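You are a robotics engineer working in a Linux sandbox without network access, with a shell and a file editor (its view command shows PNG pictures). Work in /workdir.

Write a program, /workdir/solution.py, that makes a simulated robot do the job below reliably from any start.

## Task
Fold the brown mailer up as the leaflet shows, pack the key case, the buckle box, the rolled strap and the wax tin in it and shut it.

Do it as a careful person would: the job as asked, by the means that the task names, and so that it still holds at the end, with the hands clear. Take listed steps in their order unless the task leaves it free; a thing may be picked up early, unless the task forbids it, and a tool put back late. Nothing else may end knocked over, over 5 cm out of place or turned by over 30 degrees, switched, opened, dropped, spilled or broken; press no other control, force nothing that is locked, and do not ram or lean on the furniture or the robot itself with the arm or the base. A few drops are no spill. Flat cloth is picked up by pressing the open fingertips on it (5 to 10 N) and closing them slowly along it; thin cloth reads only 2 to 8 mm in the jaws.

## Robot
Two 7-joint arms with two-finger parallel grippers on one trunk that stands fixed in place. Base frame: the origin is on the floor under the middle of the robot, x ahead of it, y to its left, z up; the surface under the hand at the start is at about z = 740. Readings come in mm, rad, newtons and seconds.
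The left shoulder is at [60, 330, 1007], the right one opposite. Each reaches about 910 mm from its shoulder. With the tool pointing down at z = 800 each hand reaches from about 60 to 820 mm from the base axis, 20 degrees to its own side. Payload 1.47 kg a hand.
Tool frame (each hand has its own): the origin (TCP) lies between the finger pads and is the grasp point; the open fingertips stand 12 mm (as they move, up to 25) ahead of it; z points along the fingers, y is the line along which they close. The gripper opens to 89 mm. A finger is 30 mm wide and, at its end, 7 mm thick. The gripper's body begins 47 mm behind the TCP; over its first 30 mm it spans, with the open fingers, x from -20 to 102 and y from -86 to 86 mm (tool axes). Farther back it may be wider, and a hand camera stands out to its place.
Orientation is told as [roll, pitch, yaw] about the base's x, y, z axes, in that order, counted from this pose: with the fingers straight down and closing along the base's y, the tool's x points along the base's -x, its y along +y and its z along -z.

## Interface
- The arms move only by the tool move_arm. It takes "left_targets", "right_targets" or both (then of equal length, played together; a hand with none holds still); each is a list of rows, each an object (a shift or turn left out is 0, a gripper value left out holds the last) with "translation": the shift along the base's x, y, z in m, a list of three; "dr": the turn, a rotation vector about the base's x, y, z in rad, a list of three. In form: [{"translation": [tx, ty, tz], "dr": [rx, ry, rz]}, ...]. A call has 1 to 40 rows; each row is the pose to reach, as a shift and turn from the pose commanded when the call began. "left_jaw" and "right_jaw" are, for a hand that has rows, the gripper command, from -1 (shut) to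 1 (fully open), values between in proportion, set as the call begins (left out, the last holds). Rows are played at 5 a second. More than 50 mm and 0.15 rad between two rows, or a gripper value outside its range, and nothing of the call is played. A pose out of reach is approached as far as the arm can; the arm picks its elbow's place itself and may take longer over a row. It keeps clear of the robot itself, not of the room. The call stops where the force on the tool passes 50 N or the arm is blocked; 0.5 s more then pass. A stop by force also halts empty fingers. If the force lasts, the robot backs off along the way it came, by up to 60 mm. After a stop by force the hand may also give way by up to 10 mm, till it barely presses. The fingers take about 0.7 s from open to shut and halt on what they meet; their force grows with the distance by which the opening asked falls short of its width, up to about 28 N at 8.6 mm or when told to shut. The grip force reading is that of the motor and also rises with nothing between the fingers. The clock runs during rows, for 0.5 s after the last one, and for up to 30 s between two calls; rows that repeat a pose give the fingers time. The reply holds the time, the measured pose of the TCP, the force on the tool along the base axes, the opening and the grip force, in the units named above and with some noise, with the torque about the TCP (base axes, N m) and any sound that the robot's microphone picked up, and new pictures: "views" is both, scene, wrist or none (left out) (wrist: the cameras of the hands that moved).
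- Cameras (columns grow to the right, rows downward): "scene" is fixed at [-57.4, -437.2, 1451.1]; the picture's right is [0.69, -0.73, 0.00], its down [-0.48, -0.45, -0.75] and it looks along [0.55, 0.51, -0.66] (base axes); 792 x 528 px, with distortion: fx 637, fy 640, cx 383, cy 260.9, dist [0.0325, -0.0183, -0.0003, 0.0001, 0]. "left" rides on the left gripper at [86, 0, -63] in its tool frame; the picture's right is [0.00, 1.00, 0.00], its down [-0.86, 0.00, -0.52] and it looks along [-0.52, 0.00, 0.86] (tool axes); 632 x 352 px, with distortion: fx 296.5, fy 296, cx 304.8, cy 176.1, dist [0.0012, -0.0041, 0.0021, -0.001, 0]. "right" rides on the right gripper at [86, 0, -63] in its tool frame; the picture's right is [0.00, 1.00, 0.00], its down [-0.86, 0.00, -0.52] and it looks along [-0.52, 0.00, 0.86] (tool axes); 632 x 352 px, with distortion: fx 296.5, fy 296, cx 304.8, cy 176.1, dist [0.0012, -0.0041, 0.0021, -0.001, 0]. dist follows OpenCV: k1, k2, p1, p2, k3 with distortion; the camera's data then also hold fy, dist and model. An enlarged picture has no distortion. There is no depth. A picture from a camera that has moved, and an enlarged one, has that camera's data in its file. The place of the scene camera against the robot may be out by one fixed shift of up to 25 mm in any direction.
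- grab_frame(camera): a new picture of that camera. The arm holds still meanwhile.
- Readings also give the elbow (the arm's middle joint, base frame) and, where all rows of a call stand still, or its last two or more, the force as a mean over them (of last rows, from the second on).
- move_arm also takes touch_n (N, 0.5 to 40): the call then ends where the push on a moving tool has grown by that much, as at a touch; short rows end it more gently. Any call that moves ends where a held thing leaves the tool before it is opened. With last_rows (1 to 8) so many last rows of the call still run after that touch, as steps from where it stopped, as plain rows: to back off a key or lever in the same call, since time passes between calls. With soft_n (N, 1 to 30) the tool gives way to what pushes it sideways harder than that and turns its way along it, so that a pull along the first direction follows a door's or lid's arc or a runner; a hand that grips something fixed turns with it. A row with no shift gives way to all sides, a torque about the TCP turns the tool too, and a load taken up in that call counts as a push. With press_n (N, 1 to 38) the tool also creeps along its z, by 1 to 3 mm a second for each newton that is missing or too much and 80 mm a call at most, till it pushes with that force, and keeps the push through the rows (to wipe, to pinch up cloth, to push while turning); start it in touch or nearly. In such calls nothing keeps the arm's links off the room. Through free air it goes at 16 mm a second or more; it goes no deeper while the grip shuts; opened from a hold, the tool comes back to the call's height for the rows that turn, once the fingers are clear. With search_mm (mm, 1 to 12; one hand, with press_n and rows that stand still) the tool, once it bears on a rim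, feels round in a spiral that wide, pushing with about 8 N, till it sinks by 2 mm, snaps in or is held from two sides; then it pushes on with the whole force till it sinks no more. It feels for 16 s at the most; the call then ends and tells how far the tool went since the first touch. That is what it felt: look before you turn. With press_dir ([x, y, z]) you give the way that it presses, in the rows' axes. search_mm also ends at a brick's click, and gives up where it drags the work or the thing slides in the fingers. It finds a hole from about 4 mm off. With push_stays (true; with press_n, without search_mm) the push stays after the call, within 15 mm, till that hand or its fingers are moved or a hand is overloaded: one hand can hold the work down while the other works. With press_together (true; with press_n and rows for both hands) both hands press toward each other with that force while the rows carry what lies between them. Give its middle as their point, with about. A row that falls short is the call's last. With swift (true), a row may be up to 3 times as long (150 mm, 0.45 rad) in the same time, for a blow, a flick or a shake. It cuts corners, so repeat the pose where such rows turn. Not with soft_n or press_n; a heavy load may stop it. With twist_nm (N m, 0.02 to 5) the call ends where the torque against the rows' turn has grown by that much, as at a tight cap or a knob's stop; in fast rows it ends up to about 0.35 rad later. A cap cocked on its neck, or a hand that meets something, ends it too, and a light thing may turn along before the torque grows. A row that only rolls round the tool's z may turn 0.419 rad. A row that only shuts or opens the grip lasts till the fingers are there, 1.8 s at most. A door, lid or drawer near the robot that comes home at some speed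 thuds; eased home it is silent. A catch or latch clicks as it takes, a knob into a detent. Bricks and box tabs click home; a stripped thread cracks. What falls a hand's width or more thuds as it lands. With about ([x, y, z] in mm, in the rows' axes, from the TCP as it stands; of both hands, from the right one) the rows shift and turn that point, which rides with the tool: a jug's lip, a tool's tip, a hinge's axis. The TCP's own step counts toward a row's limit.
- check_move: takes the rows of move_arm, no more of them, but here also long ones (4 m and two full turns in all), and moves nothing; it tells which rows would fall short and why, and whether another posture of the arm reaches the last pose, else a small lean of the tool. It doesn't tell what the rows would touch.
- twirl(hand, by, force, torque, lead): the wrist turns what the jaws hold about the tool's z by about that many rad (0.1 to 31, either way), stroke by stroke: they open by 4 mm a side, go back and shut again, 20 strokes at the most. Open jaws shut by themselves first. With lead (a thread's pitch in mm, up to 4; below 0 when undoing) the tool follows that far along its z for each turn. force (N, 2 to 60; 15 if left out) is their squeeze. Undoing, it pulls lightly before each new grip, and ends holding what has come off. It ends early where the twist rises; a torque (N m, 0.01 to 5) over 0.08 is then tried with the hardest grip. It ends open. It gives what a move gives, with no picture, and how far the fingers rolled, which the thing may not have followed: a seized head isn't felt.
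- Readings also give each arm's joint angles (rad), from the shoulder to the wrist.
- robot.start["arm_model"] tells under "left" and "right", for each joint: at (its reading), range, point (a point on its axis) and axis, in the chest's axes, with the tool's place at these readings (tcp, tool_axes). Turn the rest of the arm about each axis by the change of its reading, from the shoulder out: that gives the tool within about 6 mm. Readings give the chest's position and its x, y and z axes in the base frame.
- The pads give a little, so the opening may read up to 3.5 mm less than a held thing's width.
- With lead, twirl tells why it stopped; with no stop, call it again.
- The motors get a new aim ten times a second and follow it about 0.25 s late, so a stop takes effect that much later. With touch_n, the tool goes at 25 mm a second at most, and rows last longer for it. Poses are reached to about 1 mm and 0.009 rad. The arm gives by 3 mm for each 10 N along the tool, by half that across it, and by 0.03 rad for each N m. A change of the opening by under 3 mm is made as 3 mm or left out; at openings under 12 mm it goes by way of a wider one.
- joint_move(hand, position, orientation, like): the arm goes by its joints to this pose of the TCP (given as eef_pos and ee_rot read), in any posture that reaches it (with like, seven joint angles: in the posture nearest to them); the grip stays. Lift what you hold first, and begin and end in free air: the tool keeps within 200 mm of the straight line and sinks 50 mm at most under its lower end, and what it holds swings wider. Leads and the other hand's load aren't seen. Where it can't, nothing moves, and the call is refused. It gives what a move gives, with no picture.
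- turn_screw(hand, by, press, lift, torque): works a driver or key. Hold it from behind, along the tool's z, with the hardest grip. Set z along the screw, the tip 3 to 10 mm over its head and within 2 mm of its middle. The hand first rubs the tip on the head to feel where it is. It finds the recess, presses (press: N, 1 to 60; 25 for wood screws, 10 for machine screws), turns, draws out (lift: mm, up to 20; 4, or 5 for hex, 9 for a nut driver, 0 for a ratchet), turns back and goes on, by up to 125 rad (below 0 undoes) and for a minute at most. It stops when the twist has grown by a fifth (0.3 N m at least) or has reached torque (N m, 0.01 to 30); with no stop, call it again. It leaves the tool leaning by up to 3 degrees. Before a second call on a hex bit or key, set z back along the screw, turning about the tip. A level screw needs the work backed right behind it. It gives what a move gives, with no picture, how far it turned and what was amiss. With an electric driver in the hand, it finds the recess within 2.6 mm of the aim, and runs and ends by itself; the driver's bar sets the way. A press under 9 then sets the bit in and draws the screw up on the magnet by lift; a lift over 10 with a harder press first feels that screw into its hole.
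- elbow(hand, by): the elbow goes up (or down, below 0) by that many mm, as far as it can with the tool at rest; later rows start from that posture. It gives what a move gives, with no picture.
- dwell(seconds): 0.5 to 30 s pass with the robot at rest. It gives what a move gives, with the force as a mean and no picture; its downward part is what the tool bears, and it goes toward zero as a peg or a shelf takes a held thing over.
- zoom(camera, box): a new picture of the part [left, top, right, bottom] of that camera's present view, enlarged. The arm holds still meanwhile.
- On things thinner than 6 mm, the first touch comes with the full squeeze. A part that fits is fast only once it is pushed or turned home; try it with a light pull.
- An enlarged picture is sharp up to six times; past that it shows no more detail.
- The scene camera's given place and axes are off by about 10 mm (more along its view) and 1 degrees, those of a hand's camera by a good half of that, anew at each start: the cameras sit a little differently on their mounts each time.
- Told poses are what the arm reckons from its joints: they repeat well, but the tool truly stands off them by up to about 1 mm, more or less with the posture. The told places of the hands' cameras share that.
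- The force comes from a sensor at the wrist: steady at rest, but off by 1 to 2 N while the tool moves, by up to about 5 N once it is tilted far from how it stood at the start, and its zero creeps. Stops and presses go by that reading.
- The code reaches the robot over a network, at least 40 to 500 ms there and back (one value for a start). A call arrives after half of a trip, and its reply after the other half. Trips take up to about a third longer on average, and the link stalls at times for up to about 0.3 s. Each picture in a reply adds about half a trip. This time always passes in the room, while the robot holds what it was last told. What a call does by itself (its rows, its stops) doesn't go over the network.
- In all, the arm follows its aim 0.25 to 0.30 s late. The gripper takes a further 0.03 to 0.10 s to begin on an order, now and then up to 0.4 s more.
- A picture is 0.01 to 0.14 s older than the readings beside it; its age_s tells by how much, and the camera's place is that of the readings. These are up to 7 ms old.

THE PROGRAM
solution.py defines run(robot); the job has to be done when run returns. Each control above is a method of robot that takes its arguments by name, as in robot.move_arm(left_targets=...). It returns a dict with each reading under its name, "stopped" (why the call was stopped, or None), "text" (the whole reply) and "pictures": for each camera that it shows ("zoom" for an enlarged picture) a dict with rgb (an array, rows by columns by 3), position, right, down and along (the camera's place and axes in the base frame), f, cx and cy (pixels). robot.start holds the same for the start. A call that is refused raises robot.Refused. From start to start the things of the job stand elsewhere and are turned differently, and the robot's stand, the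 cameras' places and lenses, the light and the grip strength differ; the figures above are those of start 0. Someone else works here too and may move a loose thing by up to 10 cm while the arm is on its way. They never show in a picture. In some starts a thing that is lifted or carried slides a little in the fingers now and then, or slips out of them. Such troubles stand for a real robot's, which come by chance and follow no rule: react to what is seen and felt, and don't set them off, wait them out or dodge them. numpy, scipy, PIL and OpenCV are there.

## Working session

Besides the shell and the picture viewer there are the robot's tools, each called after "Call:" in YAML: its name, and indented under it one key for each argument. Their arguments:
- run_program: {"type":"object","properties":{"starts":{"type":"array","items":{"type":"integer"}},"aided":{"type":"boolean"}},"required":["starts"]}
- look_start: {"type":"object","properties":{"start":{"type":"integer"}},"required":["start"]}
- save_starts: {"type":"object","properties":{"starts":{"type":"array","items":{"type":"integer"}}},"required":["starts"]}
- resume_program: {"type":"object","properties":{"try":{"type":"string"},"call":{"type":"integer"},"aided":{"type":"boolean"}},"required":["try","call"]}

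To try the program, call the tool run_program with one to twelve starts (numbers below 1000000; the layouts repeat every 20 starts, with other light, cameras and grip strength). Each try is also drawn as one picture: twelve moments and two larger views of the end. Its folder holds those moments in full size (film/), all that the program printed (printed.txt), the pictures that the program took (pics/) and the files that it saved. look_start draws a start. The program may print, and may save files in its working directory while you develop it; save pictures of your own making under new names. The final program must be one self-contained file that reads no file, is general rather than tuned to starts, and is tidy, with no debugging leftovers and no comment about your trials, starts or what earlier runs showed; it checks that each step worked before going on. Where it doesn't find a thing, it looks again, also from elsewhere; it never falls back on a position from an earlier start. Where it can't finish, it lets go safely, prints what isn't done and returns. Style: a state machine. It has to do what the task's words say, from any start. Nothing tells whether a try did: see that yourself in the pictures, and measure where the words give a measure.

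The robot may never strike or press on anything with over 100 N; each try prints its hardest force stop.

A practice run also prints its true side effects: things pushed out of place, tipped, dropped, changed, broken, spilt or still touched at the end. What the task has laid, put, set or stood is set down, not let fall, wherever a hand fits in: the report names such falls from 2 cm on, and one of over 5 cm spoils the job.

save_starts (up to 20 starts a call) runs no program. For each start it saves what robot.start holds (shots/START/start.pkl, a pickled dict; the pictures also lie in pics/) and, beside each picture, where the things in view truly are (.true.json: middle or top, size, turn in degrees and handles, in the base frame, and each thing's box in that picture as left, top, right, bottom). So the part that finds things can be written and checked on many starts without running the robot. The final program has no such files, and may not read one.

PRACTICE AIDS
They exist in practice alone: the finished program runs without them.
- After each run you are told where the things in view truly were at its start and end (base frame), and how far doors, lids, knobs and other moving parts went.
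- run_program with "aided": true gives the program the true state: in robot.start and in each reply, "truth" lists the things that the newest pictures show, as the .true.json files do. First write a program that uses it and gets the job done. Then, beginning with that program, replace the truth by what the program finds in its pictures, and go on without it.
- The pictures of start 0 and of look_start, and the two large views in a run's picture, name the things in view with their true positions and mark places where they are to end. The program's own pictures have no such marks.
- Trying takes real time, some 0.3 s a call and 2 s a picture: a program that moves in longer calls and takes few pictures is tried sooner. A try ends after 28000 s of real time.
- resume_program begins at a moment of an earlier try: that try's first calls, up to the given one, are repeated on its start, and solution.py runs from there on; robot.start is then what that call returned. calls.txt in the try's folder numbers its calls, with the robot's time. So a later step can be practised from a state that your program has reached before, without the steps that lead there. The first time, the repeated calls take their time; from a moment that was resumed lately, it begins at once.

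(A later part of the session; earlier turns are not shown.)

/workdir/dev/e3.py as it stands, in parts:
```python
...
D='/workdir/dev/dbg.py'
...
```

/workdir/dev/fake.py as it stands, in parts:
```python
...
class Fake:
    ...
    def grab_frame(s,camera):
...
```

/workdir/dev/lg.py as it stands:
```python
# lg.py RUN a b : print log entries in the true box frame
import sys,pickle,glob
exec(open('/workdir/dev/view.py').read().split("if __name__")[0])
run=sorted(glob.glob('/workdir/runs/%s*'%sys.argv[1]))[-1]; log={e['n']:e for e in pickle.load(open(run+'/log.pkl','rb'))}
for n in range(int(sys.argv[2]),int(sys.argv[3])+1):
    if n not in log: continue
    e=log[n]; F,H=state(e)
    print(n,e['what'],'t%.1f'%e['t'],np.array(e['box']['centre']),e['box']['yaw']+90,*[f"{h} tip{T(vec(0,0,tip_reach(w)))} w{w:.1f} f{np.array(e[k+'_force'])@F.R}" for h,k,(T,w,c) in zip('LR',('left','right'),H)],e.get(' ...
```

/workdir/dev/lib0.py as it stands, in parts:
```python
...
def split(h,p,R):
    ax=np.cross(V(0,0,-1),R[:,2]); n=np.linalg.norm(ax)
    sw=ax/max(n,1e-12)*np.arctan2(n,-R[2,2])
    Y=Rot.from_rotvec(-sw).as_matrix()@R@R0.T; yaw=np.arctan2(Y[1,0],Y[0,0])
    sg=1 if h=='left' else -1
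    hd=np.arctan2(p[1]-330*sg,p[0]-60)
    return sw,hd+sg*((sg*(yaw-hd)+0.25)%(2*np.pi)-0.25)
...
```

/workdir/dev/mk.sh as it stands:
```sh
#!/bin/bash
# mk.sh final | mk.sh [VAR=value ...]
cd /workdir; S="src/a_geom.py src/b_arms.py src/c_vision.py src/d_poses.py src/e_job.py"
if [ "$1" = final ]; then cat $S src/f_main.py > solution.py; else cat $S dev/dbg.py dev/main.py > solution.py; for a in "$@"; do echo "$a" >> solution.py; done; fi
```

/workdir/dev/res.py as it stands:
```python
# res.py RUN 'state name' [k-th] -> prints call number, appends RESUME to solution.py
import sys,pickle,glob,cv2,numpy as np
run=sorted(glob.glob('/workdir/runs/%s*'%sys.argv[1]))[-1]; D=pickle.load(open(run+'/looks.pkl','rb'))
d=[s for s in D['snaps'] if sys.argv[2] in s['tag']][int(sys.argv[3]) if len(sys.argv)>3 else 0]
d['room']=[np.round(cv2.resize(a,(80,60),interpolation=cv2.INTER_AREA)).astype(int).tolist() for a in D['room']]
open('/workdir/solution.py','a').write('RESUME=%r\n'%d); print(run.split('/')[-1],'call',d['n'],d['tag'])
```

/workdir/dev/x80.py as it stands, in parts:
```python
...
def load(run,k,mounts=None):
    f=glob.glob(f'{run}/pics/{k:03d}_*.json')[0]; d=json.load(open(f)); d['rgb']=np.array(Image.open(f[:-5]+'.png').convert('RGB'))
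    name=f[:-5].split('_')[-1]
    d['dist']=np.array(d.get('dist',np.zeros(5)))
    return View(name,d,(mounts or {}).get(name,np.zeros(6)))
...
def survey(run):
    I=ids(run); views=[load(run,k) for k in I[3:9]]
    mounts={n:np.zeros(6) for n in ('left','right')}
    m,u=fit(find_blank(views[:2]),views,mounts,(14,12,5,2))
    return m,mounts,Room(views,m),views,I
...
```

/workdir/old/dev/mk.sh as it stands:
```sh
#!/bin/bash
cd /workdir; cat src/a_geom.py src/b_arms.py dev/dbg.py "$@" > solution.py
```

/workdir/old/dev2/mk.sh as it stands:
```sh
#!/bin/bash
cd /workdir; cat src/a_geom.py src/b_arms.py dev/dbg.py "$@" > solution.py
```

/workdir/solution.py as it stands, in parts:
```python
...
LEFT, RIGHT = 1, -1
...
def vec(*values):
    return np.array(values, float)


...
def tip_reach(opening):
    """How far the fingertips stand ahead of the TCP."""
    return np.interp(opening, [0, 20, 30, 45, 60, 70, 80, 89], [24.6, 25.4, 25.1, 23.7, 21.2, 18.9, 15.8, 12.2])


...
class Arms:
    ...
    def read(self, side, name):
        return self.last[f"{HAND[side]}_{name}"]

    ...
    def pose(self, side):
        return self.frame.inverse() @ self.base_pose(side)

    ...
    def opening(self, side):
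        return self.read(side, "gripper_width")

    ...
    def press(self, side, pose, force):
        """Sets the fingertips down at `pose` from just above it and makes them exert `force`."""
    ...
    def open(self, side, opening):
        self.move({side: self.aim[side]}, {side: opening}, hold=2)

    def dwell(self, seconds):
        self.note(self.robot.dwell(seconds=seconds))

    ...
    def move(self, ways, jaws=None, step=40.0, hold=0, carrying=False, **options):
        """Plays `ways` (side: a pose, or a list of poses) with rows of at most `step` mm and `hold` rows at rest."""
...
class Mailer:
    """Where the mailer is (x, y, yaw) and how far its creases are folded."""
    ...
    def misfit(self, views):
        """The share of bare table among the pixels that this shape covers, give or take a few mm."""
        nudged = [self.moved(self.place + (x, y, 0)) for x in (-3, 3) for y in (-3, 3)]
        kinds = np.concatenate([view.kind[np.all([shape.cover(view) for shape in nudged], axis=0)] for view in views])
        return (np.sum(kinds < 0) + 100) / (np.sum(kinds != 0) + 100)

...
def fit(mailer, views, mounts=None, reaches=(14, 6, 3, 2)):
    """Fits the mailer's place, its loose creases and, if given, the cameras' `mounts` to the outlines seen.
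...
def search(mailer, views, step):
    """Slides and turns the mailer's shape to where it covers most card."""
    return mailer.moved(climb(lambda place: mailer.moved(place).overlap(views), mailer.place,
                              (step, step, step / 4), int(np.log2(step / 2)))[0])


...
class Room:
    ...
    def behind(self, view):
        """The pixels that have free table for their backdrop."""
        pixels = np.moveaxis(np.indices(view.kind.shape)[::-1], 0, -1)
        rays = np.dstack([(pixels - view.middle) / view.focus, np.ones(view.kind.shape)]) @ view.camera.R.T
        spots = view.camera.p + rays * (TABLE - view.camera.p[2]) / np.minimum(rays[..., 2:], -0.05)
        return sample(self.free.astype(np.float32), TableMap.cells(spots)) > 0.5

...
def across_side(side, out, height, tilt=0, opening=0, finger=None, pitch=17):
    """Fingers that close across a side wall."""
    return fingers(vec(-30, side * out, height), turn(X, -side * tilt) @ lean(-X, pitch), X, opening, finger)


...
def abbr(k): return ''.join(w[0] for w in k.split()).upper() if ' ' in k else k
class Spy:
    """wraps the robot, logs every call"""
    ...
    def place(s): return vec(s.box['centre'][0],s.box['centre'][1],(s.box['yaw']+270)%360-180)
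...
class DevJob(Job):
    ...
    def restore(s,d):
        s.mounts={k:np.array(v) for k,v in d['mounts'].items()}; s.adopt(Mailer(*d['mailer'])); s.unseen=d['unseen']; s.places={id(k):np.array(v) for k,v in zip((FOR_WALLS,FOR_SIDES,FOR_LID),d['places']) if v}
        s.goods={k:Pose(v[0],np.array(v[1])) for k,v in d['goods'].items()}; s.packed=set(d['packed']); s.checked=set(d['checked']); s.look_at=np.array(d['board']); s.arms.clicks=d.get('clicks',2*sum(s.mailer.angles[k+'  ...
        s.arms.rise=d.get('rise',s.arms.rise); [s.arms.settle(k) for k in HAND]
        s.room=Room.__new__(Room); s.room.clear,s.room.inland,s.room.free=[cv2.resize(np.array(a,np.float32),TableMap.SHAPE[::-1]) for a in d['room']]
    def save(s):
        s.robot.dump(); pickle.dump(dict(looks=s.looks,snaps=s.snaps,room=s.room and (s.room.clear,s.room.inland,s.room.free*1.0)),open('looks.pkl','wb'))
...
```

```bash
cd /workdir; ls runs/091_start152/pics | grep png | sed -n 1,200p | tr '\n' ' '; grep -n "roll the left" -A48 runs/092_start152/trace.txt | cut -c1-200
```

```text
000_left.png 000_right.png 000_scene.png 001_scene.png 002_left.png 003_right.png 007_left.png 011_right.png 015_left.png 019_left.png 024_right.png 028_right.png 034_left.png 038_right.png 043_left.png 044_right.png 059_left.png 063_right.png 068_left.png 069_right.png 113_left.png 117_right.png 121_left.png 122_right.png 160_left.png 164_right.png 167_left.png 168_right.png 179_left.png 182_right.png 187_left.png 188_right.png 208_left.png 211_right.png 216_left.png 217_right.png 237_left.png 240_right.png 245_left.png 246_right.png 274_left.png 277_right.png 281_left.png 282_right.png 306_left.png 309_right.png 313_left.png 314_right.png 354_left.png 357_right.png 361_left.png 362_right.png 406_left.png 409_right.png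 412_left.png 415_right.png 419_left.png 420_right.png 465_left.png 468_right.png 471_left.png 474_right.png 477_left.png 478_right.png 488_left.png 491_right.png 496_left.png 497_right.png 535_left.png 538_right.png 136:== roll the left side in at call 255 t574
137-   look [472.  210.1  17.8] misfit 0.001 0.8s err [ 1.   0.1 -0.2] {'LFE': (87, 81)}
138-265 t597 L[-1 -0 0]w0 R[0 1 0]w0 (471,210,-0) 18/0 
139-   look [471.5 210.4  17.8] misfit 0.001 0.8s err [ 0.5  0.4 -0.2] {'LFE': (87, 81)}
140-270 t605 L[-1 -0 -0]w0 R[-1 0 20]w0 (471,210,-0) 18/0 
141-271 t606 L[-1 -0 -0]w0 R[0 1 26]w0 (471,210,-0) 18/0 
142-272 t612 L[-0 0 0]w0 R[0 1 26]w0 (471,210,-0) 18/0 front=83 LFE=88 LO=80 LT=8 LI=7
143-273 t613 L[0 0 -0]w60 R[-0 0 26]w0 (471,210,-0) 18/0 LO=83 LT=6 LI=5
144-274 t618 L[-0 1 3]w60 R[0 1 26]w0 (471,210,-0) 18/0 LFE=99 LO=91 LT=40 LI=38 LBE=98
145-275 t620 L[0 0 2]w60 R[0 0 0]w0 (471,210,-0) 18/0 
146-276 t622 L[-1 1 2]w60 R[0 1 0]w0 (471,210,-0) 18/0 LFE=96
147-277 t624 L[-0 1 2]w60 R[0 0 3]w0 (471,210,-0) 18/0 front=84
148-278 t625 L[-0 1 2]w60 R[0 1 0]w0 (472,209,-0) 18/0 
149-279 t628 L[-1 0 2]w60 R[0 1 0]w0 (472,209,-0) 18/0 LFE=92
150-280 t632 L[-1 0 2]w60 R[-1 1 5]w0 (472,209,-0) 18/0 LFE=90 LBE=90
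151-281 t634 L[0 -0 2]w54 R[-1 1 4]w0 (472,210,-0) 18/0 LT=61 LI=45
152-282 t636 L[-0 -1 1]w46 R[-1 1 4]w0 (472,210,-0) 18/0 LT=81
153-283 t637 L[-0 -1 2]w40 R[-0 1 3]w0 (473,210,-0) 18/0 LT=94 LI=48
154-284 t639 L[0 -2 1]w34 R[-1 1 3]w0 (473,211,-0) 18/0 LI=57
155-285 t641 L[-0 -1 2]w26 R[-0 1 3]w0 (473,212,-0) 18/0 LT=98 LI=60
156-286 t644 L[-1 -0 1]w26 R[0 1 1]w0 (473,212,-0) 18/0 back=87
157-288 t648 L[1 -1 -1]w26 R[-1 -1 20]w0 (473,212,-0) 18/0 
158-289 t649 L[1 -1 -0]w26 R[0 2 25]w0 (473,212,-0) 18/0 
159-290 t652 L[-1 -0 2]w21 R[0 2 25]w0 (473,212,-0) 18/0 back=84 LT=88 LI=76
160-291 t655 L[1 4 -2]w10 R[-0 1 26]w0 (472,211,-0) 18/0 LT=70 LI=110
161-292 t658 L[-11 7 22]w10 R[1 1 25]w0 (472,211,-0) 18/0 LT=77 LI=104
162-293 t660 L[-0 0 -0]w30 R[-0 1 26]w0 (472,211,-0) 18/0 LI=101
163-295 t663 L[-0 -1 -1]w0 R[-0 1 26]w0 (472,211,-0) 18/0 
164-297 t666 L[-3 -0 14]w0 R[0 1 25]w0 (472,211,-0) 18/0 back=88 front=88 LT=81 LI=98 heard: click, click
165-298 t668 L[1 -1 21]w0 R[0 1 25]w0 (472,211,-0) 18/0 LT=88 LI=92
166-300 t673 L[-1 -0 -0]w0 R[-1 0 26]w0 (472,211,-0) 18/0 
167-301 t675 L[-1 -0 -0]w0 R[0 1 0]w0 (472,211,-0) 18/0 
168-== roll the right side in at call 301 t675
169-   look [473.  211.9  18. ] misfit 0.002 0.5s err [1.  0.9 0. ] 
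170-   look [472.8 211.9  18. ] misfit 0.001 0.7s err [0.8 0.9 0. ] {'RFE': (85, 81)}
171-316 t702 L[-2 -2 22]w0 R[0 0 0]w0 (472,211,-0) 18/0 
172-317 t703 L[0 0 23]w0 R[0 0 0]w0 (472,211,-0) 18/0 
173-318 t709 L[0 0 23]w0 R[0 -0 0]w0 (472,211,-0) 18/0 RT=6 RI=6
174-319 t710 L[0 1 23]w0 R[0 -0 0]w60 (472,211,-0) 18/0 RT=5 RI=4 RFE=89
175-320 t715 L[0 1 23]w0 R[0 -0 2]w60 (472,211,-0) 18/0 RO=90 RT=65 RI=12
176-321 t717 L[0 1 23]w0 R[0 1 2]w54 (472,211,-0) 18/0 RBE=90 RT=92
177-322 t719 L[0 0 23]w0 R[-0 0 4]w46 (472,211,-0) 18/0 RT=99 RI=21
178-323 t721 L[0 0 23]w0 R[0 1 3]w40 (472,210,-0) 18/0 RI=36 STOP stopped in row 4 (right hand): the held thing left the tool; the commanded pose is now the
179-324 t723 L[-2 0 28]w0 R[0 1 3]w40 (472,210,-0) 18/0 RI=40
180-325 t724 L[-2 -0 27]w0 R[0 2 2]w35 (472,210,-0) 18/0 RI=51
181-326 t726 L[-2 -0 27]w0 R[0 1 3]w26 (472,210,-0) 18/0 RI=59
182-327 t729 L[-2 -0 27]w0 R[1 2 0]w23 (472,210,0) 18/0 RT=92 RI=71
183-328 t732 L[-2 -0 27]w0 R[1 3 -2]w19 (473,210,0) 18/0 RT=82 RI=85
184-329 t735 L[-2 0 28]w0 R[-1 -1 -4]w10 (473,210,2) 18/1 RT=71 RI=109
```

```bash
cd /workdir; python3 - <<'E'
import cv2,numpy as np
d='runs/091_start152/pics/'
fs=['274_left','277_right','306_left','309_right','313_left','314_right']
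im=[cv2.imread(d+f+'.png') for f in fs]
for i,f in zip(im,fs): cv2.putText(i,f,(5,20),0,0.7,(0,255,255),2)
cv2.imwrite('pics/v.png',np.vstack([np.hstack(im[k:k+2]) for k in (0,2,4)]))
E
```

```text
(no output)
```

View /workdir/pics/v.png

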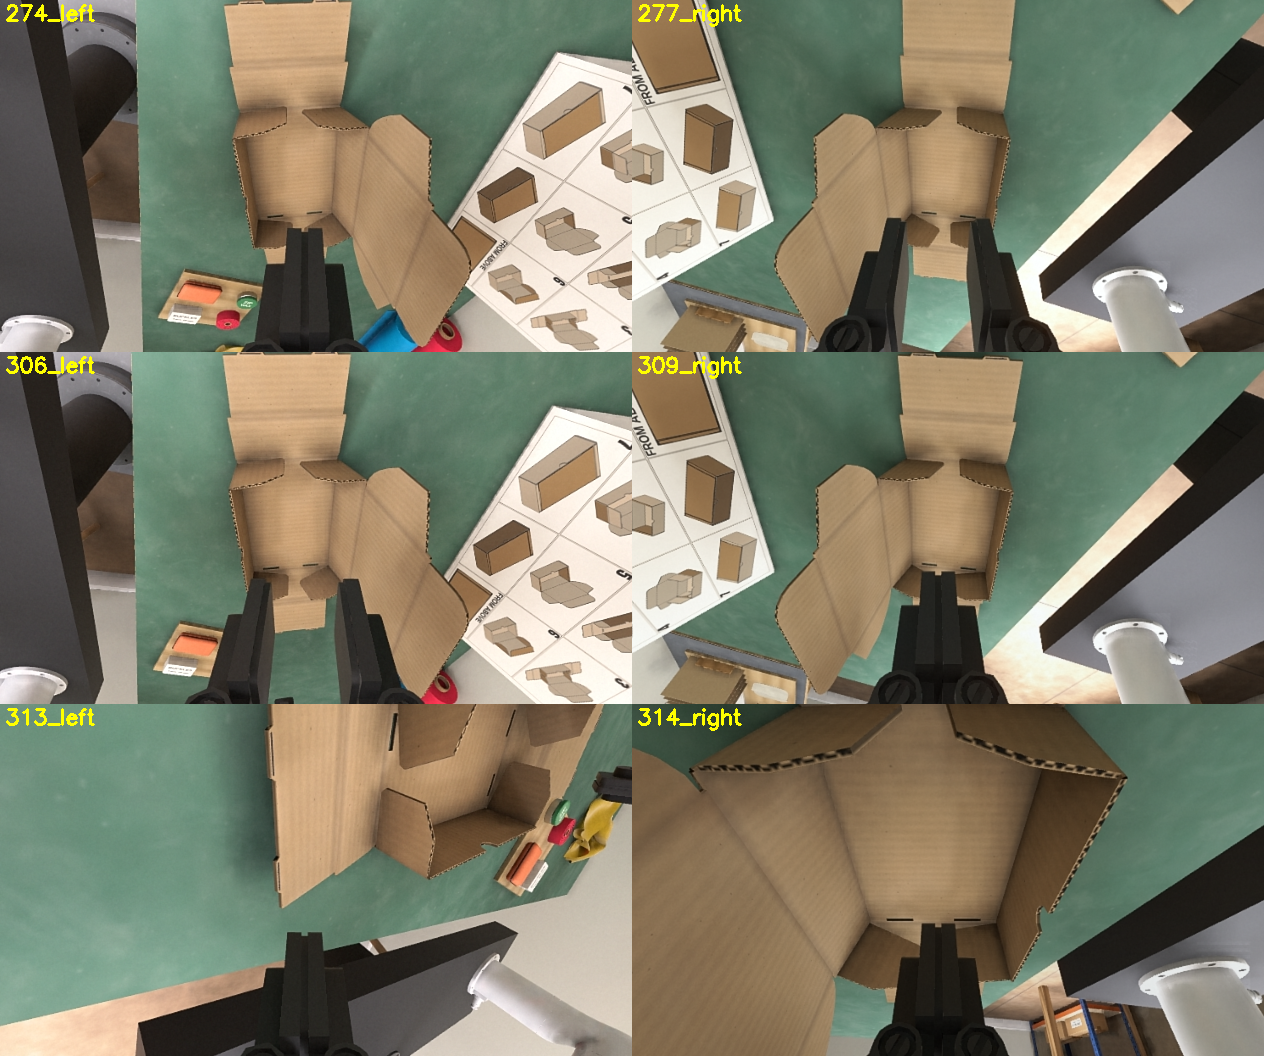

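```bash
cd /workdir; grep grab_frame runs/091_start152/calls.txt | awk '{print $1}' > /tmp/a; ls runs/091_start152/pics | grep png | grep -v ^000 > /tmp/b; paste /tmp/a /tmp/b | tr '\n' ';'; echo; sed -n 346,482p runs/091_start152/calls.txt | awk '{printf "%s:%s%s ", $1,$2,($4=="move_arm"?"":$4)}'
```

```text
1	001_scene.png;2	002_left.png;3	003_right.png;6	007_left.png;9	011_right.png;12	015_left.png;15	019_left.png;19	024_right.png;22	028_right.png;26	034_left.png;29	038_right.png;33	043_left.png;34	044_right.png;45	059_left.png;48	063_right.png;52	068_left.png;53	069_right.png;87	113_left.png;90	117_right.png;94	121_left.png;95	122_right.png;127	160_left.png;130	164_right.png;133	167_left.png;134	168_right.png;144	179_left.png;147	182_right.png;151	187_left.png;152	188_right.png;170	208_left.png;173	211_right.png;177	216_left.png;178	217_right.png;196	237_left.png;199	240_right.png;203	245_left.png;204	246_right.png;230	274_left.png;233	277_right.png;237	281_left.png;238	282_right.png;260	306_left.png;263	309_right.png;267	313_left.png;268	314_right.png;305	354_left.png;308	357_right.png;312	361_left.png;313	362_right.png;354	406_left.png;357	409_right.png;360	412_left.png;363	415_right.png;367	419_left.png;368	420_right.png;410	465_left.png;413	468_right.png;416	471_left.png;419	474_right.png;422	477_left.png;423	478_right.png;433	488_left.png;436	491_right.png;440	496_left.png;441	497_right.png;478	535_left.png;481	538_right.png;
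346:776.8 347:778.8 348:780.4 349:781.9 350:783.3 351:785.7 352:789.0joint_move 353:790.2dwell 354:790.5grab_frame 355:792.3joint_move 356:793.6dwell 357:793.8grab_frame 358:799.1joint_move 359:800.4dwell 360:800.7grab_frame 361:802.2joint_move 362:803.4dwell 363:803.7grab_frame 364:808.3joint_move 365:810.2joint_move 366:812.4 367:812.7grab_frame 368:813.2grab_frame 369:815.4 370:816.8 371:818.7 372:820.1 373:825.7 374:827.7 375:829.9 376:832.0 377:833.4 378:835.6 379:839.4 380:841.3 381:843.0 382:845.0 383:847.0 384:848.9 385:850.7 386:852.9 387:854.7 388:858.0 389:859.5 390:861.5 391:863.0 392:870.6 393:873.4 394:876.4 395:880.6 396:884.8 397:889.0 398:893.3 399:897.5 400:901.8 401:906.0 402:908.6 403:910.6 404:911.8 405:913.4 406:915.0 407:917.2 408:920.4joint_move 409:921.6dwell 410:921.9grab_frame 411:924.4joint_move 412:925.6dwell 413:925.9grab_frame 414:930.2joint_move 415:931.5dwell 416:931.8grab_frame 417:933.9joint_move 418:935.2dwell 419:935.4grab_frame 420:937.3joint_move 421:940.1 422:940.4grab_frame 423:940.8grab_frame 424:942.5 425:944.4 426:946.4 427:949.3 428:951.2 429:952.5 430:955.3 431:956.6joint_move 432:957.9dwell 433:958.1grab_frame 434:960.5joint_move 435:961.8dwell 436:962.1grab_frame 437:966.5joint_move 438:968.9joint_move 439:971.1 440:971.4grab_frame 441:971.8grab_frame 442:973.9 443:975.4 444:977.5 445:978.9 446:984.3 447:986.3 448:988.5 449:990.5 450:992.7 451:994.9 452:998.7 453:1000.9 454:1003.3 455:1004.6 456:1006.4 457:1009.2 458:1012.3 459:1014.2 460:1016.2 461:1017.4 462:1023.8 463:1032.8 464:1036.5 465:1039.7 466:1041.2 467:1043.2 468:1044.4 469:1045.8 470:1047.4 471:1048.6 472:1051.4dwell 473:1053.2 474:1055.4 475:1057.7 476:1061.0joint_move 477:1062.2dwell 478:1062.5grab_frame 479:1064.4joint_move 480:1065.6dwell 481:1065.9grab_frame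 482:1067.7 
```

```bash
cd /workdir; python3 - <<'E'
import cv2,numpy as np
d='runs/091_start152/pics/'
fs=['354_left','357_right','361_left','362_right','406_left','409_right']
im=[cv2.imread(d+f+'.png') for f in fs]
for i,f in zip(im,fs): cv2.putText(i,f,(5,20),0,0.7,(0,255,255),2)
cv2.imwrite('pics/v.png',np.vstack([np.hstack(im[k:k+2]) for k in (0,2,4)]))
E
```

```text
(no output)
```

View /workdir/pics/v.png

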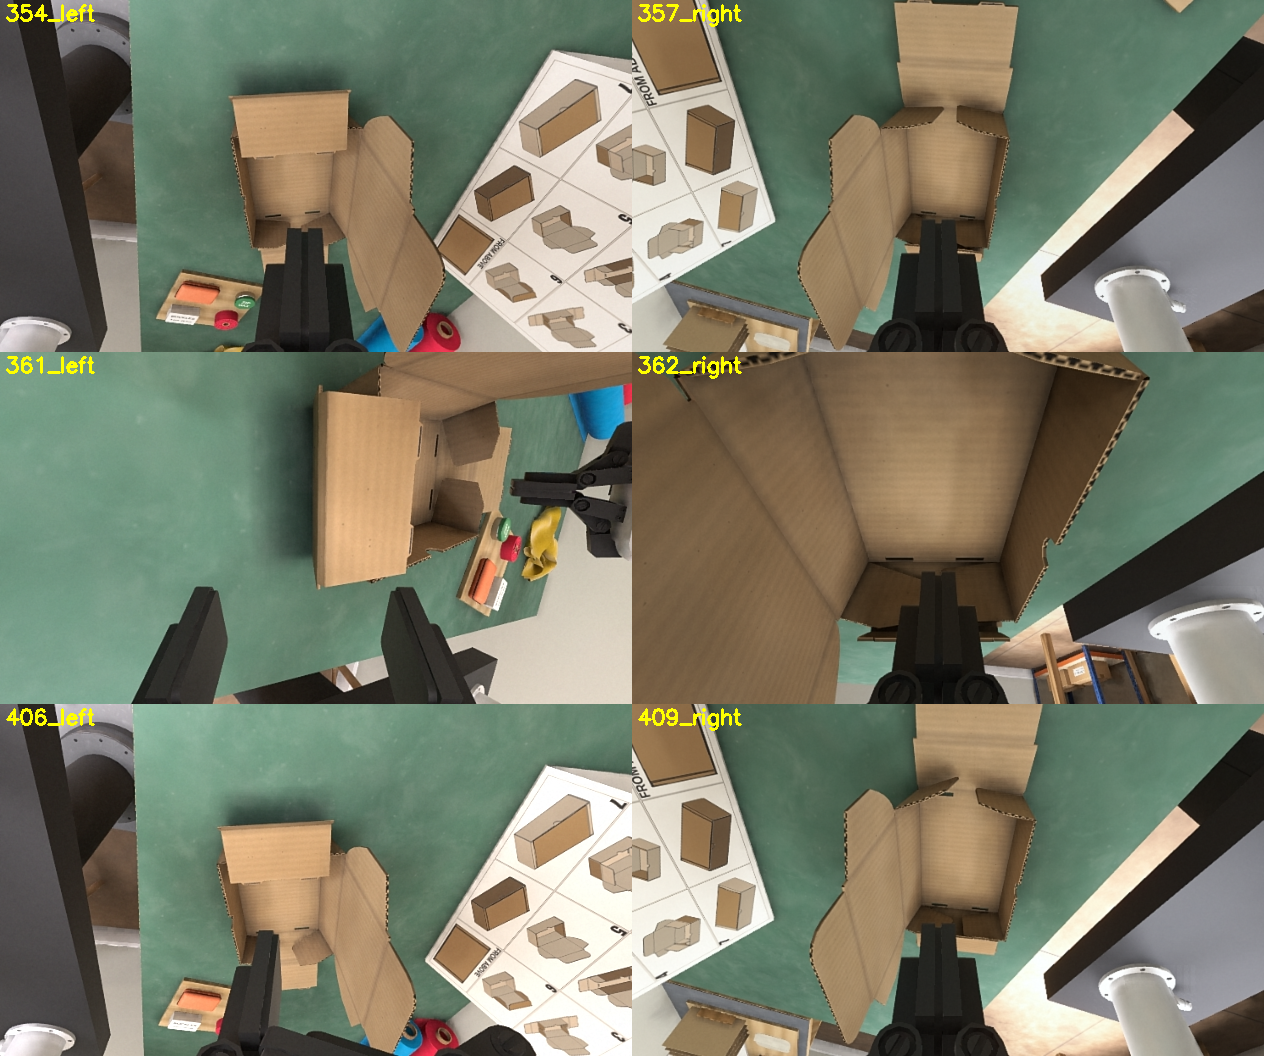

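```bash
cd /workdir; cat dev/x80.py | head -40; dev/mk.sh GIVEUP=1 "STOP='tip the lid back'"; python3 dev/res.py 092_start152 'roll the left'; python3 - <<'E'
import re
s=open('/workdir/solution.py').read()
i=s.rindex('RESUME='); print(s[i:i+1500])
E
```

```text
import sys,glob,json,numpy as np
from PIL import Image
for f in 'a_geom b_arms c_vision d_poses'.split(): exec(open(f'/workdir/src/{f}.py').read())
np.set_printoptions(precision=1,suppress=True)
def load(run,k,mounts=None):
    f=glob.glob(f'{run}/pics/{k:03d}_*.json')[0]; d=json.load(open(f)); d['rgb']=np.array(Image.open(f[:-5]+'.png').convert('RGB'))
    name=f[:-5].split('_')[-1]
    d['dist']=np.array(d.get('dist',np.zeros(5)))
    return View(name,d,(mounts or {}).get(name,np.zeros(6)))
def ids(run): return sorted(int(f.split('/')[-1][:3]) for f in glob.glob(run+'/pics/*.json') if not f.split('/')[-1].startswith('000'))
def survey(run):
    I=ids(run); views=[load(run,k) for k in I[3:9]]
    mounts={n:np.zeros(6) for n in ('left','right')}
    m,u=fit(find_blank(views[:2]),views,mounts,(14,12,5,2))
    return m,mounts,Room(views,m),views,I
if __name__=='__main__':
    run=sys.argv[1]
    m,mounts,room,views,I=survey(run)
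    print(m.place,I)
    p=room.choose(m.place,FOR_WALLS); print('choose',p)
    for ks in eval(sys.argv[2]):
        vs=[load(run,k,mounts) for k in ks]
        for v in vs: v.kind[(v.kind>0)&~room.behind(v)]=0
        mm=find_blank(vs); mm,u=fit(mm,vs); print(ks,mm.place,u,mm.misfit(vs),'choose',room.choose(mm.place,FOR_WALLS))
    img=np.dstack([np.clip(128+room.clear*2,0,255),room.free*255,np.clip(128+room.inland*2,0,255)]).astype(np.uint8)
    img=cv2.resize(img,None,fx=3,fy=3,interpolation=cv2.INTER_NEAREST)
    for pl,col in((m.place,(0,0,0)),(p,(255,0,0))):
        for n,pose in m.moved(pl).panels.items(): cv2.polylines(img,[np.round(3*TableMap.cells(pose(FACES[n][0]))).astype(np.int32)],True,col,1)
    Image.fromarray(img[::-1,::-1]).save('/workdir/pics/v.png')
092_start152 call 255 roll the left side in
RESUME={'n': 255, 'tag': 'roll the left side in', 'mounts': {'left': [0.6904674419095634, -2.6622072022540517, 6.490047460719427, -0.5530192146811314, 0.06586140877277369, -0.04433649132321088], 'right': [-0.8153480360098687, 1.550543324310026, 1.1901960613622777, 0.3510105563842428, 0.17390398256256845, -0.4854902511183547]}, 'mailer': ([472.2067861574005, 209.97765233393156, 18.017644562452045], {'floor': 0.0, 'front': 84.36290496883299, 'back': 69.97146223772305, 'lid': 0.38949229738660973, 'tuck': 1.3190782396655174, 'left front ear': 86.13204172108566, 'left back ear': 83.2620503744417, 'left wing': 0.7931075436026755, 'left outer': 16.958577517688266, 'left top': 0.0, 'left inner': 0.0, 'right front ear': 82.95822221713424, 'right back ear': 80.61826024890436, 'right wing': 0.29901915865015327, 'right outer': 17.0, 'right top': 0.0, 'right inner': 0.0}), 'unseen': {'right outer': 0.0}, 'places': [[440.0, 205.0, 18.0], [470.0, 210.0, 18.0], None], 'goods':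 {}, 'packed': [], 'checked': [], 'board': [470.0, -210.0], 'clicks': 0, 'rise': {1: 0.20000000000002416, -1: 0.39999999999995595}, 'room': [[[338, 335, 332, 329, 324, 315, 305, 295, 286, 276, 267, 263, 259, 256, 253, 249, 246, 243, 240, 238, 236, 234, 232, 230, 228, 226, 227, 230, 233, 236, 239, 242, 245, 250, 259, 268, 278, 287, 295, 301, 310, 320, 330, 339, 349, 359, 368, 378, 391, 404, 416, 429, 442, 455, 467, 480, 493, 506, 518, 531, 544, 557, 569, 582, 596, 604, 602, 599, 596, 593, 589, 586, 583, 580, 577, 574, 57
```

```bash
cd /workdir; cat > dev/res2.py <<'E'
# res2.py FINALRUN DEVRUN 'state' call picA picB : RESUME for a final run, from a dev run's snapshot + the final run's pictures
import sys,pickle,glob,cv2
argv=sys.argv; exec(open('/workdir/dev/x80.py').read().split("if __name__")[0])
run='/workdir/runs/'+argv[1]; D=pickle.load(open('/workdir/runs/'+argv[2]+'/looks.pkl','rb'))
d=[s for s in D['snaps'] if argv[3] in s['tag']][0]
m0,mounts,room,views,I=survey(run)
vs=[load(run,int(k),mounts) for k in argv[5:7]]
for v in vs: v.kind[(v.kind>0)&~room.behind(v)]=0
m=search(Mailer(*d['mailer']),vs,8); m,u=fit(m,vs); print(m.place,u,m.misfit(vs),{k:round(v) for k,v in m.angles.items()},mounts)
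d['mailer']=(m.place.tolist(),{k:float(v) for k,v in m.angles.items()}); d['mounts']={k:v.tolist() for k,v in mounts.items()}; d['n']=int(argv[4])
d['room']=[np.round(cv2.resize(np.float32(a),(80,60),interpolation=cv2.INTER_AREA)).astype(int).tolist() for a in (room.clear,room.inland,room.free*1.0)]
open('/workdir/solution.py','a').write('RESUME=%r\n'%d)
E
dev/mk.sh GIVEUP=1 "STOP='tip the lid back'"; python3 dev/res2.py 091_start152 092_start152 'roll the left' 257 306 309
```

```text
[473.2 209.6  17.9] 0.6122964720046876 0.0012894330324656257 {'floor': 0, 'front': 84, 'back': 69, 'lid': 9, 'tuck': 1, 'left front ear': 87, 'left back ear': 82, 'left wing': 1, 'left outer': 18, 'left top': 0, 'left inner': 0, 'right front ear': 84, 'right back ear': 80, 'right wing': 0, 'right outer': 18, 'right top': 0, 'right inner': 0} {'left': array([ 0.6, -2.7,  6.5, -0.5,  0.1, -0. ]), 'right': array([-0.7,  1.4,  1.2,  0.4,  0.2, -0.5])}
```

Call:
resume_program:
  try: "091_start152"
  call: 257
  aided: true

```text
start 152: the program ran to its end; ended at 668 s after 46 calls; force stops 0; side effects: none; picture: runs/093_start152/film.png
truly, at the start (base frame, mm): brown mailer middle [392.0, 213.0, 741.0], turned -108.0 degrees; key case middle [374.0, -121.0, 758.0], turned -13.0 degrees; brown mailer inside top [395.0, 212.0, 743.0], turned -108.0 degrees; buckle box middle [351.0, -210.0, 759.0], turned -13.0 degrees; rolled strap middle [446.0, -231.0, 759.0], turned -13.0 degrees; wax tin middle [472.0, -143.0, 758.0], turned -13.0 degrees; brown mailer back wall middle [483.0, 184.0, 741.0], turned to -0.0 degrees (shut 90.0, open 0.0); brown mailer right back ear middle [442.0, 62.0, 741.0], turned to 0.0 degrees (shut 90.0, open 0.0); spares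 board middle [404.0, -181.0, 744.0], turned -13.0 degrees; brown mailer right outer wall middle [351.0, 85.0, 741.0], turned to 0.0 degrees (shut 90.0, open 0.0); brown mailer right lid wing middle [538.0, 45.0, 741.0], turned to 0.0 degrees (shut 90.0, open 0.0); brown mailer lid middle [572.0, 156.0, 741.0], turned to 0.0 degrees (shut 90.0, open 0.0); brown mailer right wall top middle [340.0, 51.0, 741.0], turned to 0.0 degrees (shut 90.0, open 0.0); brown mailer right inner wall middle [330.0, 19.0, 741.0], turned to 0.0 degrees (shut 90.0, open 0.0); brown mailer right front ear middle [263.0, 119.0, 741.0], turned to -0.0 degrees (shut 90.0, open 0.0); brown mailer front wall middle [301.0, 242.0, 741.0], turned to 0.0 degrees (shut 90.0, open 0.0)
truly, at the end (base frame, mm): brown mailer middle [474.0, 210.0, 741.0], turned -72.0 degrees; key case middle [374.0, -121.0, 758.0], turned -13.0 degrees; brown mailer inside top [477.0, 212.0, 743.0], turned -72.0 degrees; buckle box middle [351.0, -210.0, 759.0], turned -13.0 degrees; rolled strap middle [446.0, -231.0, 759.0], turned -13.0 degrees; wax tin middle [472.0, -143.0, 758.0], turned -13.0 degrees; brown mailer right lid wing middle [564.0, 119.0, 868.0], turned to 0.0 degrees (shut 90.0, open 0.0); brown mailer lid middle [529.0, 228.0, 866.0], turned to 10.4 degrees (shut 90.0, open 0.0); brown mailer left wall top middle [442.0, 306.0, 805.0], turned to 86.3 degrees (shut 90.0, open 0.0); brown mailer left lid wing middle [492.0, 338.0, 867.0], turned to 1.1 degrees (shut 90.0, open 0.0); brown mailer right front ear middle [471.0, 99.0, 773.0], turned to 80.0 degrees (shut 90.0, open 0.0); brown mailer right back ear middle [542.0, 121.0, 773.0], turned to 76.9 degrees (shut 90.0, open 0.0); brown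 mailer tuck flap middle [517.0, 224.0, 956.0], turned to -0.0 degrees (shut 90.0, open 0.0); brown mailer front wall middle [412.0, 190.0, 773.0], turned to 88.0 degrees (shut 90.0, open 0.0); brown mailer left front ear middle [408.0, 294.0, 773.0], turned to 89.5 degrees (shut 90.0, open 0.0); brown mailer back wall middle [536.0, 231.0, 773.0], turned to 87.6 degrees (shut 90.0, open 0.0)
truly, parts that move: brown mailer back wall turns from 90 (shut) to 0 (open) degrees: -0 at the start, -0 to 94.5 on the way, 87.6 at the end; brown mailer right back ear turns from 90 (shut) to 0 (open) degrees: 0 at the start, 0 to 138.7 on the way, 76.9 at the end; brown mailer right outer wall turns from 90 (shut) to 0 (open) degrees: 0 at the start, 0 to 42.2 on the way, 17 at the end; brown mailer right lid wing turns from 90 (shut) to 0 (open) degrees: 0 at the start, 0 to 0 on the way, 0 at the end; brown mailer lid turns from 90 (shut) to 0 (open) degrees: 0 at the start, 0 to 23.5 on the way, 10.4 at the end; brown mailer right wall top turns from 90 (shut) to 0 (open) degrees: 0 at the start, -0.7 to 3 on the way, 0.7 at the end; brown mailer right inner wall turns from 90 (shut) to 0 (open) degrees: 0 at the start, 0 to 1.7 on the way, 0.9 at the end; brown mailer right front ear turns from 90 (shut) to 0 (open) degrees: -0 at the start, -32 to 139.8 on the way, 80 at the end
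end tip the lid back call 303 t 668 shorts [] rise {1: 0.2, -1: 0.4}
```

```bash
cd /workdir; cut -c1-200 runs/093_start152/trace.txt; python3 dev/lg.py 093_start152 286 302 | cut -c1-250; cat dev/view.py | head -60
```

```text
257 t571 L[-0 -0 -0]w24 R[-0 1 0]w0 (473,209,-0) 18/0 RO=18 LO=17 RFE=81 LFE=82
== roll the left side in at call 257 t571
259 t574 L[-0 -1 -0]w24 R[0 1 0]w0 (473,209,-0) 18/0 RBE=80
262 t580 L[-1 -0 -0]w24 R[-0 0 0]w0 (473,209,-0) 18/0 lid=11 LBE=80
   look [473.  209.4  17.9] misfit 0.001 0.7s err [-0.   0.4 -0.1] {'LFE': (87, 82)}
267 t591 L[-1 -0 -0]w0 R[-0 1 0]w0 (473,209,-0) 18/0 front=85 back=68
   look [472.5 209.8  17.8] misfit 0.000 0.7s err [-0.5  0.8 -0.2] {'LFE': (88, 82), 'RFE': (85, 81)}
272 t597 L[-0 -0 -0]w0 R[-2 0 20]w0 (473,209,-0) 18/0 
273 t599 L[-0 -0 0]w0 R[-1 -1 25]w0 (473,209,-0) 18/0 
274 t605 L[-1 0 0]w0 R[-1 -1 25]w0 (473,209,-0) 18/0 LI=6 LT=7 LO=81 LFE=88
275 t606 L[-1 0 -0]w60 R[-1 -1 25]w0 (473,209,-0) 18/0 LI=4 LT=5 LO=83
276 t611 L[1 1 2]w60 R[-1 -1 25]w0 (473,209,-0) 18/0 LI=43 LT=36 LO=92 LFE=103 LBE=98
277 t613 L[-1 0 2]w60 R[0 1 0]w0 (473,209,-0) 18/0 LI=45 LFE=100
278 t615 L[-1 1 2]w60 R[0 1 0]w0 (473,208,-0) 18/0 LFE=95
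279 t617 L[-0 1 2]w60 R[1 1 3]w0 (473,208,-0) 18/0 front=85
280 t619 L[-0 1 2]w60 R[0 1 0]w0 (473,208,-0) 18/0 
281 t621 L[-1 0 2]w60 R[-0 1 0]w0 (473,208,-0) 18/0 LFE=90
282 t625 L[-0 0 1]w60 R[-1 0 4]w0 (473,208,-0) 18/0 LBE=90
283 t627 L[1 -0 2]w54 R[-1 0 4]w0 (474,208,-0) 18/0 LI=60 LT=49
284 t629 L[-0 -1 2]w46 R[-1 0 4]w0 (474,208,-0) 18/0 LI=65 LT=62
285 t631 L[1 -2 1]w40 R[-1 0 3]w0 (474,209,-0) 18/0 LT=77 LO=87
286 t632 L[-0 -1 1]w35 R[-1 1 3]w0 (474,210,-0) 18/0 LI=71 LT=82
287 t634 L[0 0 2]w26 R[-0 1 3]w0 (474,211,-0) 18/0 LI=73 LT=86
288 t637 L[-1 -0 1]w26 R[0 1 0]w0 (474,211,-0) 18/0 back=84
290 t641 L[1 -1 -1]w26 R[-2 0 21]w0 (474,211,-0) 18/0 
291 t642 L[1 -1 -0]w26 R[-0 0 26]w0 (474,211,-0) 18/0 
292 t646 L[0 2 1]w18 R[-0 0 26]w0 (474,211,-0) 18/0 LI=90 LT=78
293 t648 L[1 4 -4]w9 R[-1 -1 27]w0 (473,210,0) 18/0 LI=110 LT=70
294 t652 L[-9 6 17]w10 R[-0 -0 26]w0 (473,210,-0) 18/0 LI=108 LT=72
295 t653 L[-0 -0 -0]w30 R[-1 -0 26]w0 (473,210,-0) 18/0 
296 t655 L[-0 -0 -0]w30 R[-1 -1 27]w0 (474,210,-0) 18/0 
297 t656 L[-0 -0 -0]w0 R[-1 -0 26]w0 (474,210,-0) 18/0 
299 t659 L[-1 -0 15]w0 R[-1 -0 26]w0 (474,210,-0) 18/0 LI=99 LT=80 heard: click, click
300 t661 L[-1 -1 22]w0 R[-0 -0 26]w0 (474,210,-0) 18/0 LI=93 LT=86 back=88
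302 t665 L[-0 -0 -1]w0 R[-1 -0 26]w0 (474,210,-0) 18/0 
303 t668 L[-0 -0 -1]w0 R[0 0 0]w0 (474,210,-0) 18/0 
== tip the lid back at call 303 t668
286 move_arm t632.3 [474. 210. 741.] 18.0 L tip[-31.1  92.   28. ] w34.8 f[-0.8 -1.2  0.9] R tip[  20.3 -105.2   54.5] w0.0 f[-0.6  0.6  3. ] 
287 move_arm t634.1 [474. 211. 741.] 18.0 L tip[-30.4  92.6  24.4] w26.4 f[-0.5  0.1  1.5] R tip[  20.1 -106.    54.7] w0.0 f[-0.4  1.1  3.2] 
288 move_arm t637.3 [474. 211. 741.] 18.0 L tip[-30.3  92.4  24.2] w26.4 f[-0.5 -0.4  0.6] R tip[ -5.2 -51.1  21.8] w0.0 f[0.1 0.6 0.5] 
289 move_arm t638.8 [474. 211. 741.] 18.0 L tip[-30.3  92.4  24.2] w26.4 f[-0.4 -0.4  0.4] R tip[ -5.2 -51.1  11.6] w0.0 f[0.1 0.6 0.7] 
290 move_arm t640.9 [474. 211. 741.] 18.0 L tip[-30.4  92.3  24.3] w26.4 f[ 0.7 -0.5 -0.7] R tip[ -6.6 -51.6   6.2] w0.0 f[-1.6  0.1 20.6] 
291 move_arm t642.4 [474. 211. 741.] 18.0 L tip[-30.4  92.3  24.3] w26.4 f[ 0.6 -0.6 -0.5] R tip[ -6.6 -51.6   6.2] w0.0 f[-0.1  0.4 26. ] 
292 move_arm t645.6 [474. 211. 741.] 18.0 L tip[-30.7  96.   25.1] w18.4 f[-0.   2.1  1.4] R tip[ -6.6 -51.7   6.1] w0.0 f[-0.2  0.5 26. ] 
293 move_arm t648.4 [473. 210. 742.] 18.0 L tip[-31.5 100.3  27.2] w9.2 f[ 1.1  3.6 -4.4] R tip[ -5.7 -51.5   6.4] w0.0 f[-1.2 -0.5 26.5] 
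294 move_arm t651.6 [473. 210. 741.] 18.0 L tip[-30.6 100.   25.2] w9.6 f[-9.6  6.1 16.7] R tip[ -5.7 -51.6   6.3] w0.0 f[-0.2 -0.3 25.8] 
295 move_arm t653.1 [473. 210. 741.] 18.0 L tip[-30.3  99.1  25.5] w30.4 f[-0.3 -0.1 -0.3] R tip[ -5.6 -51.5   6.3] w0.0 f[-0.6 -0.3 26.1] 
296 move_arm t655.1 [474. 210. 741.] 18.0 L tip[-30.7  98.3  88.1] w30.4 f[-0.3 -0.2 -0.5] R tip[ -6.6 -51.2   6.3] w0.0 f[-0.9 -0.5 26.6] 
297 move_arm t656.4 [474. 210. 741.] 18.0 L tip[-31.2  98.1  86.5] w0.0 f[-0.1 -0.4 -0.4] R tip[ -6.6 -51.2   6.3] w0.0 f[-0.9 -0.3 26.4] 
298 move_arm t657.8 [474. 210. 741.] 18.0 L tip[-31.2  98.3  75.5] w0.0 f[-0.2  0.1 -0.4] R tip[ -6.6 -51.2   6.3] w0.0 f[-0.9 -0.4 26.5] 
299 move_arm t659.4 [474. 210. 741.] 18.0 L tip[-32.5  98.1  70.2] w0.0 f[-0.5 -0.  14.6] R tip[ -6.5 -51.2   6.3] w0.0 f[-0.5 -0.3 26. ] 
300 move_arm t660.7 [474. 210. 741.] 18.0 L tip[-32.1  98.   69.5] w0.0 f[-0.7 -0.6 21.8] R tip[ -6.5 -51.2   6.3] w0.0 f[-0.1 -0.1 25.7] 
301 dwell t663.4 [474. 210. 741.] 18.0 L tip[-32.1  98.   69.5] w0.0 f[-0.6 -0.5 21.7] R tip[ -6.5 -51.2   6.3] w0.0 f[-0.1 -0.1 25.7] 
302 move_arm t665.2 [474. 210. 741.] 18.0 L tip[-31.6  98.7 132.4] w0.0 f[-0.3 -0.3 -0.6] R tip[ -6.6 -51.2   6.3] w0.0 f[-0.6 -0.4 26.1] 
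import sys,glob,pickle
from PIL import Image
exec(open('/workdir/src/a_geom.py').read()); exec(open('/workdir/dev/dbg.py').read())
def boxmesh(lo,hi,T=Pose()):
    c=np.array([[x,y,z] for x in(lo[0],hi[0]) for y in(lo[1],hi[1]) for z in(lo[2],hi[2])],float)
    return [T(c[list(f)]) for f in((0,1,3,2),(4,6,7,5),(0,4,5,1),(2,3,7,6),(0,2,6,4),(1,5,7,3))]
def bar(a,b,hx,hy):
    z=unit(b-a); y=unit(np.cross(z,X)) if abs(z[0])<.9 else Y; x=np.cross(y,z)
    return (vec(-hx,-hy,0),vec(hx,hy,np.linalg.norm(b-a)),Pose(a,np.column_stack([x,y,z])))
def handboxes(w):
    t=tip_reach(w); B={}
    ky=np.interp(w,[0,30,60,89],[46,62,74,80]); kz=np.interp(w,[0,30,60,89],[-52,-57,-65,-78])
    for s in(1,-1):
        f=lambda a,b:(min(s*a,s*b),max(s*a,s*b))
        y=f(w/2,w/2+7); B['plate%d'%s]=(vec(-15.5,y[0],t-42),vec(15.5,y[1],t),Pose())
        y=f(w/2+7,w/2+13); B['rib%d'%s]=(vec(-8.5,y[0],t-46),vec(8.5,y[1],t-8),Pose())
        B['link%d'%s]=bar(vec(0,s*(w/2+9),t-46),vec(0,s*ky,kz),9,8)
        B['knuck%d'%s]=bar(vec(0,s*ky,kz+5),vec(0,s*35,-88),9,8)
        B['inlink%d'%s]=bar(vec(0,s*(w/2+9),t-46),vec(0,s*20,-72),17,7)
    B['palm']=(vec(-22,-30,-80),vec(22,30,-50),Pose())
    B['body']=(vec(-37,-48,-150),vec(37,48,-80),Pose())
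    B['blackbox']=(vec(-60,-25,-140),vec(-30,25,-80),Pose())
    B['camera']=bar(vec(86,0,-63),vec(99,0,-85),21,21)
    B['bracket']=bar(vec(90,0,-85),vec(35,0,-125),10,10)
    B['wrist']=(vec(-42,-42,-300),vec(42,42,-150),Pose())
    return B
def panelpts(name,ang,d=4):
    o=np.array(PANELS[name][3],float); lo=o.min(0); hi=o.max(0)
    G=np.stack(np.meshgrid(np.arange(lo[0],hi[0],d),np.arange(lo[1],hi[1],d)),-1).reshape(-1,2)
    G=G[[cv2.pointPolygonTest(o.astype(np.float32),tuple(map(float,g)),False)>=0 for g in G]]
    E=np.concatenate([np.linspace(a,b,int(np.linalg.norm(b-a)/2)+2) for a,b in zip(o,np.roll(o,-1,0))])
    P=np.concatenate([G,E]); return np.c_[P,np.full(len(P),1.5)]
_pp={}
def sdf(P,b):
    q=b[2].inverse()(P); d=np.abs(q-(b[0]+b[1])/2)-(b[1]-b[0])/2
    return np.linalg.norm(np.maximum(d,0),axis=1)+np.minimum(d.max(1),0)
def near(T,w,ang,lim=8):
    out=[]; B=handboxes(w); Ti=T.inverse()
    for n in PANELS:
        if n not in _pp: _pp[n]=panelpts(n,ang)
        P=(Ti@folded(n,ang))(_pp[n]); ds={k:sdf(P,b).min()-1.5 for k,b in B.items()}
        for k,d in ds.items():
            if d<lim: out.append((round(d,1),k,n))
    for k,b in B.items():
        z=min(f[:,2].min() for f in boxmesh(b[0],b[1],T@b[2]))
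        if z<lim: out.append((round(z,1),k,'table'))
    return sorted(out)
def handgap(T1,w1,T2,w2):
    best=(1e9,)
    for k,b in handboxes(w1).items():
        g=np.stack(np.meshgrid(*[np.linspace(b[0][i],b[1][i],5) for i in range(3)]),-1).reshape(-1,3); P=(T2.inverse()@T1@b[2])(g)
        for k2,b2 in handboxes(w2).items(): best=min(best,(round(sdf(P,b2).min(),1),k,k2))
    return best
def render(ang,hands,views=('front','side','top'),S=420,s=1.0,at=(0,0,80),floor=Pose(),items=()):
    F=[]
    for n,(p,_,_,o) in PANELS.items():
        T=floor@folded(n,ang); o=np.array(o,float); col=(200,160,110) if 'ear' not in n else (225,140,80)
        if 'inner' in n or 'top' in n: col=(215,195,110)
        for z in(0,3): F.append((T(np.c_[o,np.full(len(o),z)]),col))
        for a,b in zip(o,np.roll(o,-1,0)): F.append((T([[*a,0],[*b,0],[*b,3],[*a,3]]),(120,90,50)))
```

```bash
cd /workdir; dev/mk.sh GIVEUP=1; python3 dev/res2.py 091_start152 092_start152 'roll the left' 291 306 309; cat >> solution.py <<'E'
def run(robot):
    global SPY
    print(robot.start['text'][:1500])
    robot=SPY=Spy(robot,RESUME['n']); job=DevJob(robot); job.restore(RESUME); arms=job.arms; side=LEFT
    def peek():
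        for c in ('left','right','scene'): robot.grab_frame(camera=c)
        print(robot.n,{abbr(k):v for k,v in robot.ang.items()},robot.box and robot.box['centre'],arms.opening(LEFT),arms.pose(LEFT)(vec(0,0,tip_reach(arms.opening(LEFT)))),arms.clicks)
    peek(); top=across_side(side, 98, 72.5); arms.aim[LEFT]=across_side(side,96,26)
    arms.move({side: across_side(side, 99.5, 23)}, step=2, hold=8); peek()
    arms.move({side: across_side(side, 99.5, 26)}, {side: 30}, hold=2); peek()
    arms.move({side: top + Z * 16}, step=15, hold=1)
    arms.move({side: top + Z * 14}, {side: 0}, hold=1); peek()
    arms.press(side, top, -Z * 22); peek()
    arms.dwell(2)
    arms.move({side: [top, top + Z * 5, top + Z * 60]}, step=20); peek()
    job.save()
E
```

```text
[473.2 209.6  17.9] 0.6122964720046876 0.0012894330324656257 {'floor': 0, 'front': 84, 'back': 69, 'lid': 9, 'tuck': 1, 'left front ear': 87, 'left back ear': 82, 'left wing': 1, 'left outer': 18, 'left top': 0, 'left inner': 0, 'right front ear': 84, 'right back ear': 80, 'right wing': 0, 'right outer': 18, 'right top': 0, 'right inner': 0} {'left': array([ 0.6, -2.7,  6.5, -0.5,  0.1, -0. ]), 'right': array([-0.7,  1.4,  1.2,  0.4,  0.2, -0.5])}
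```

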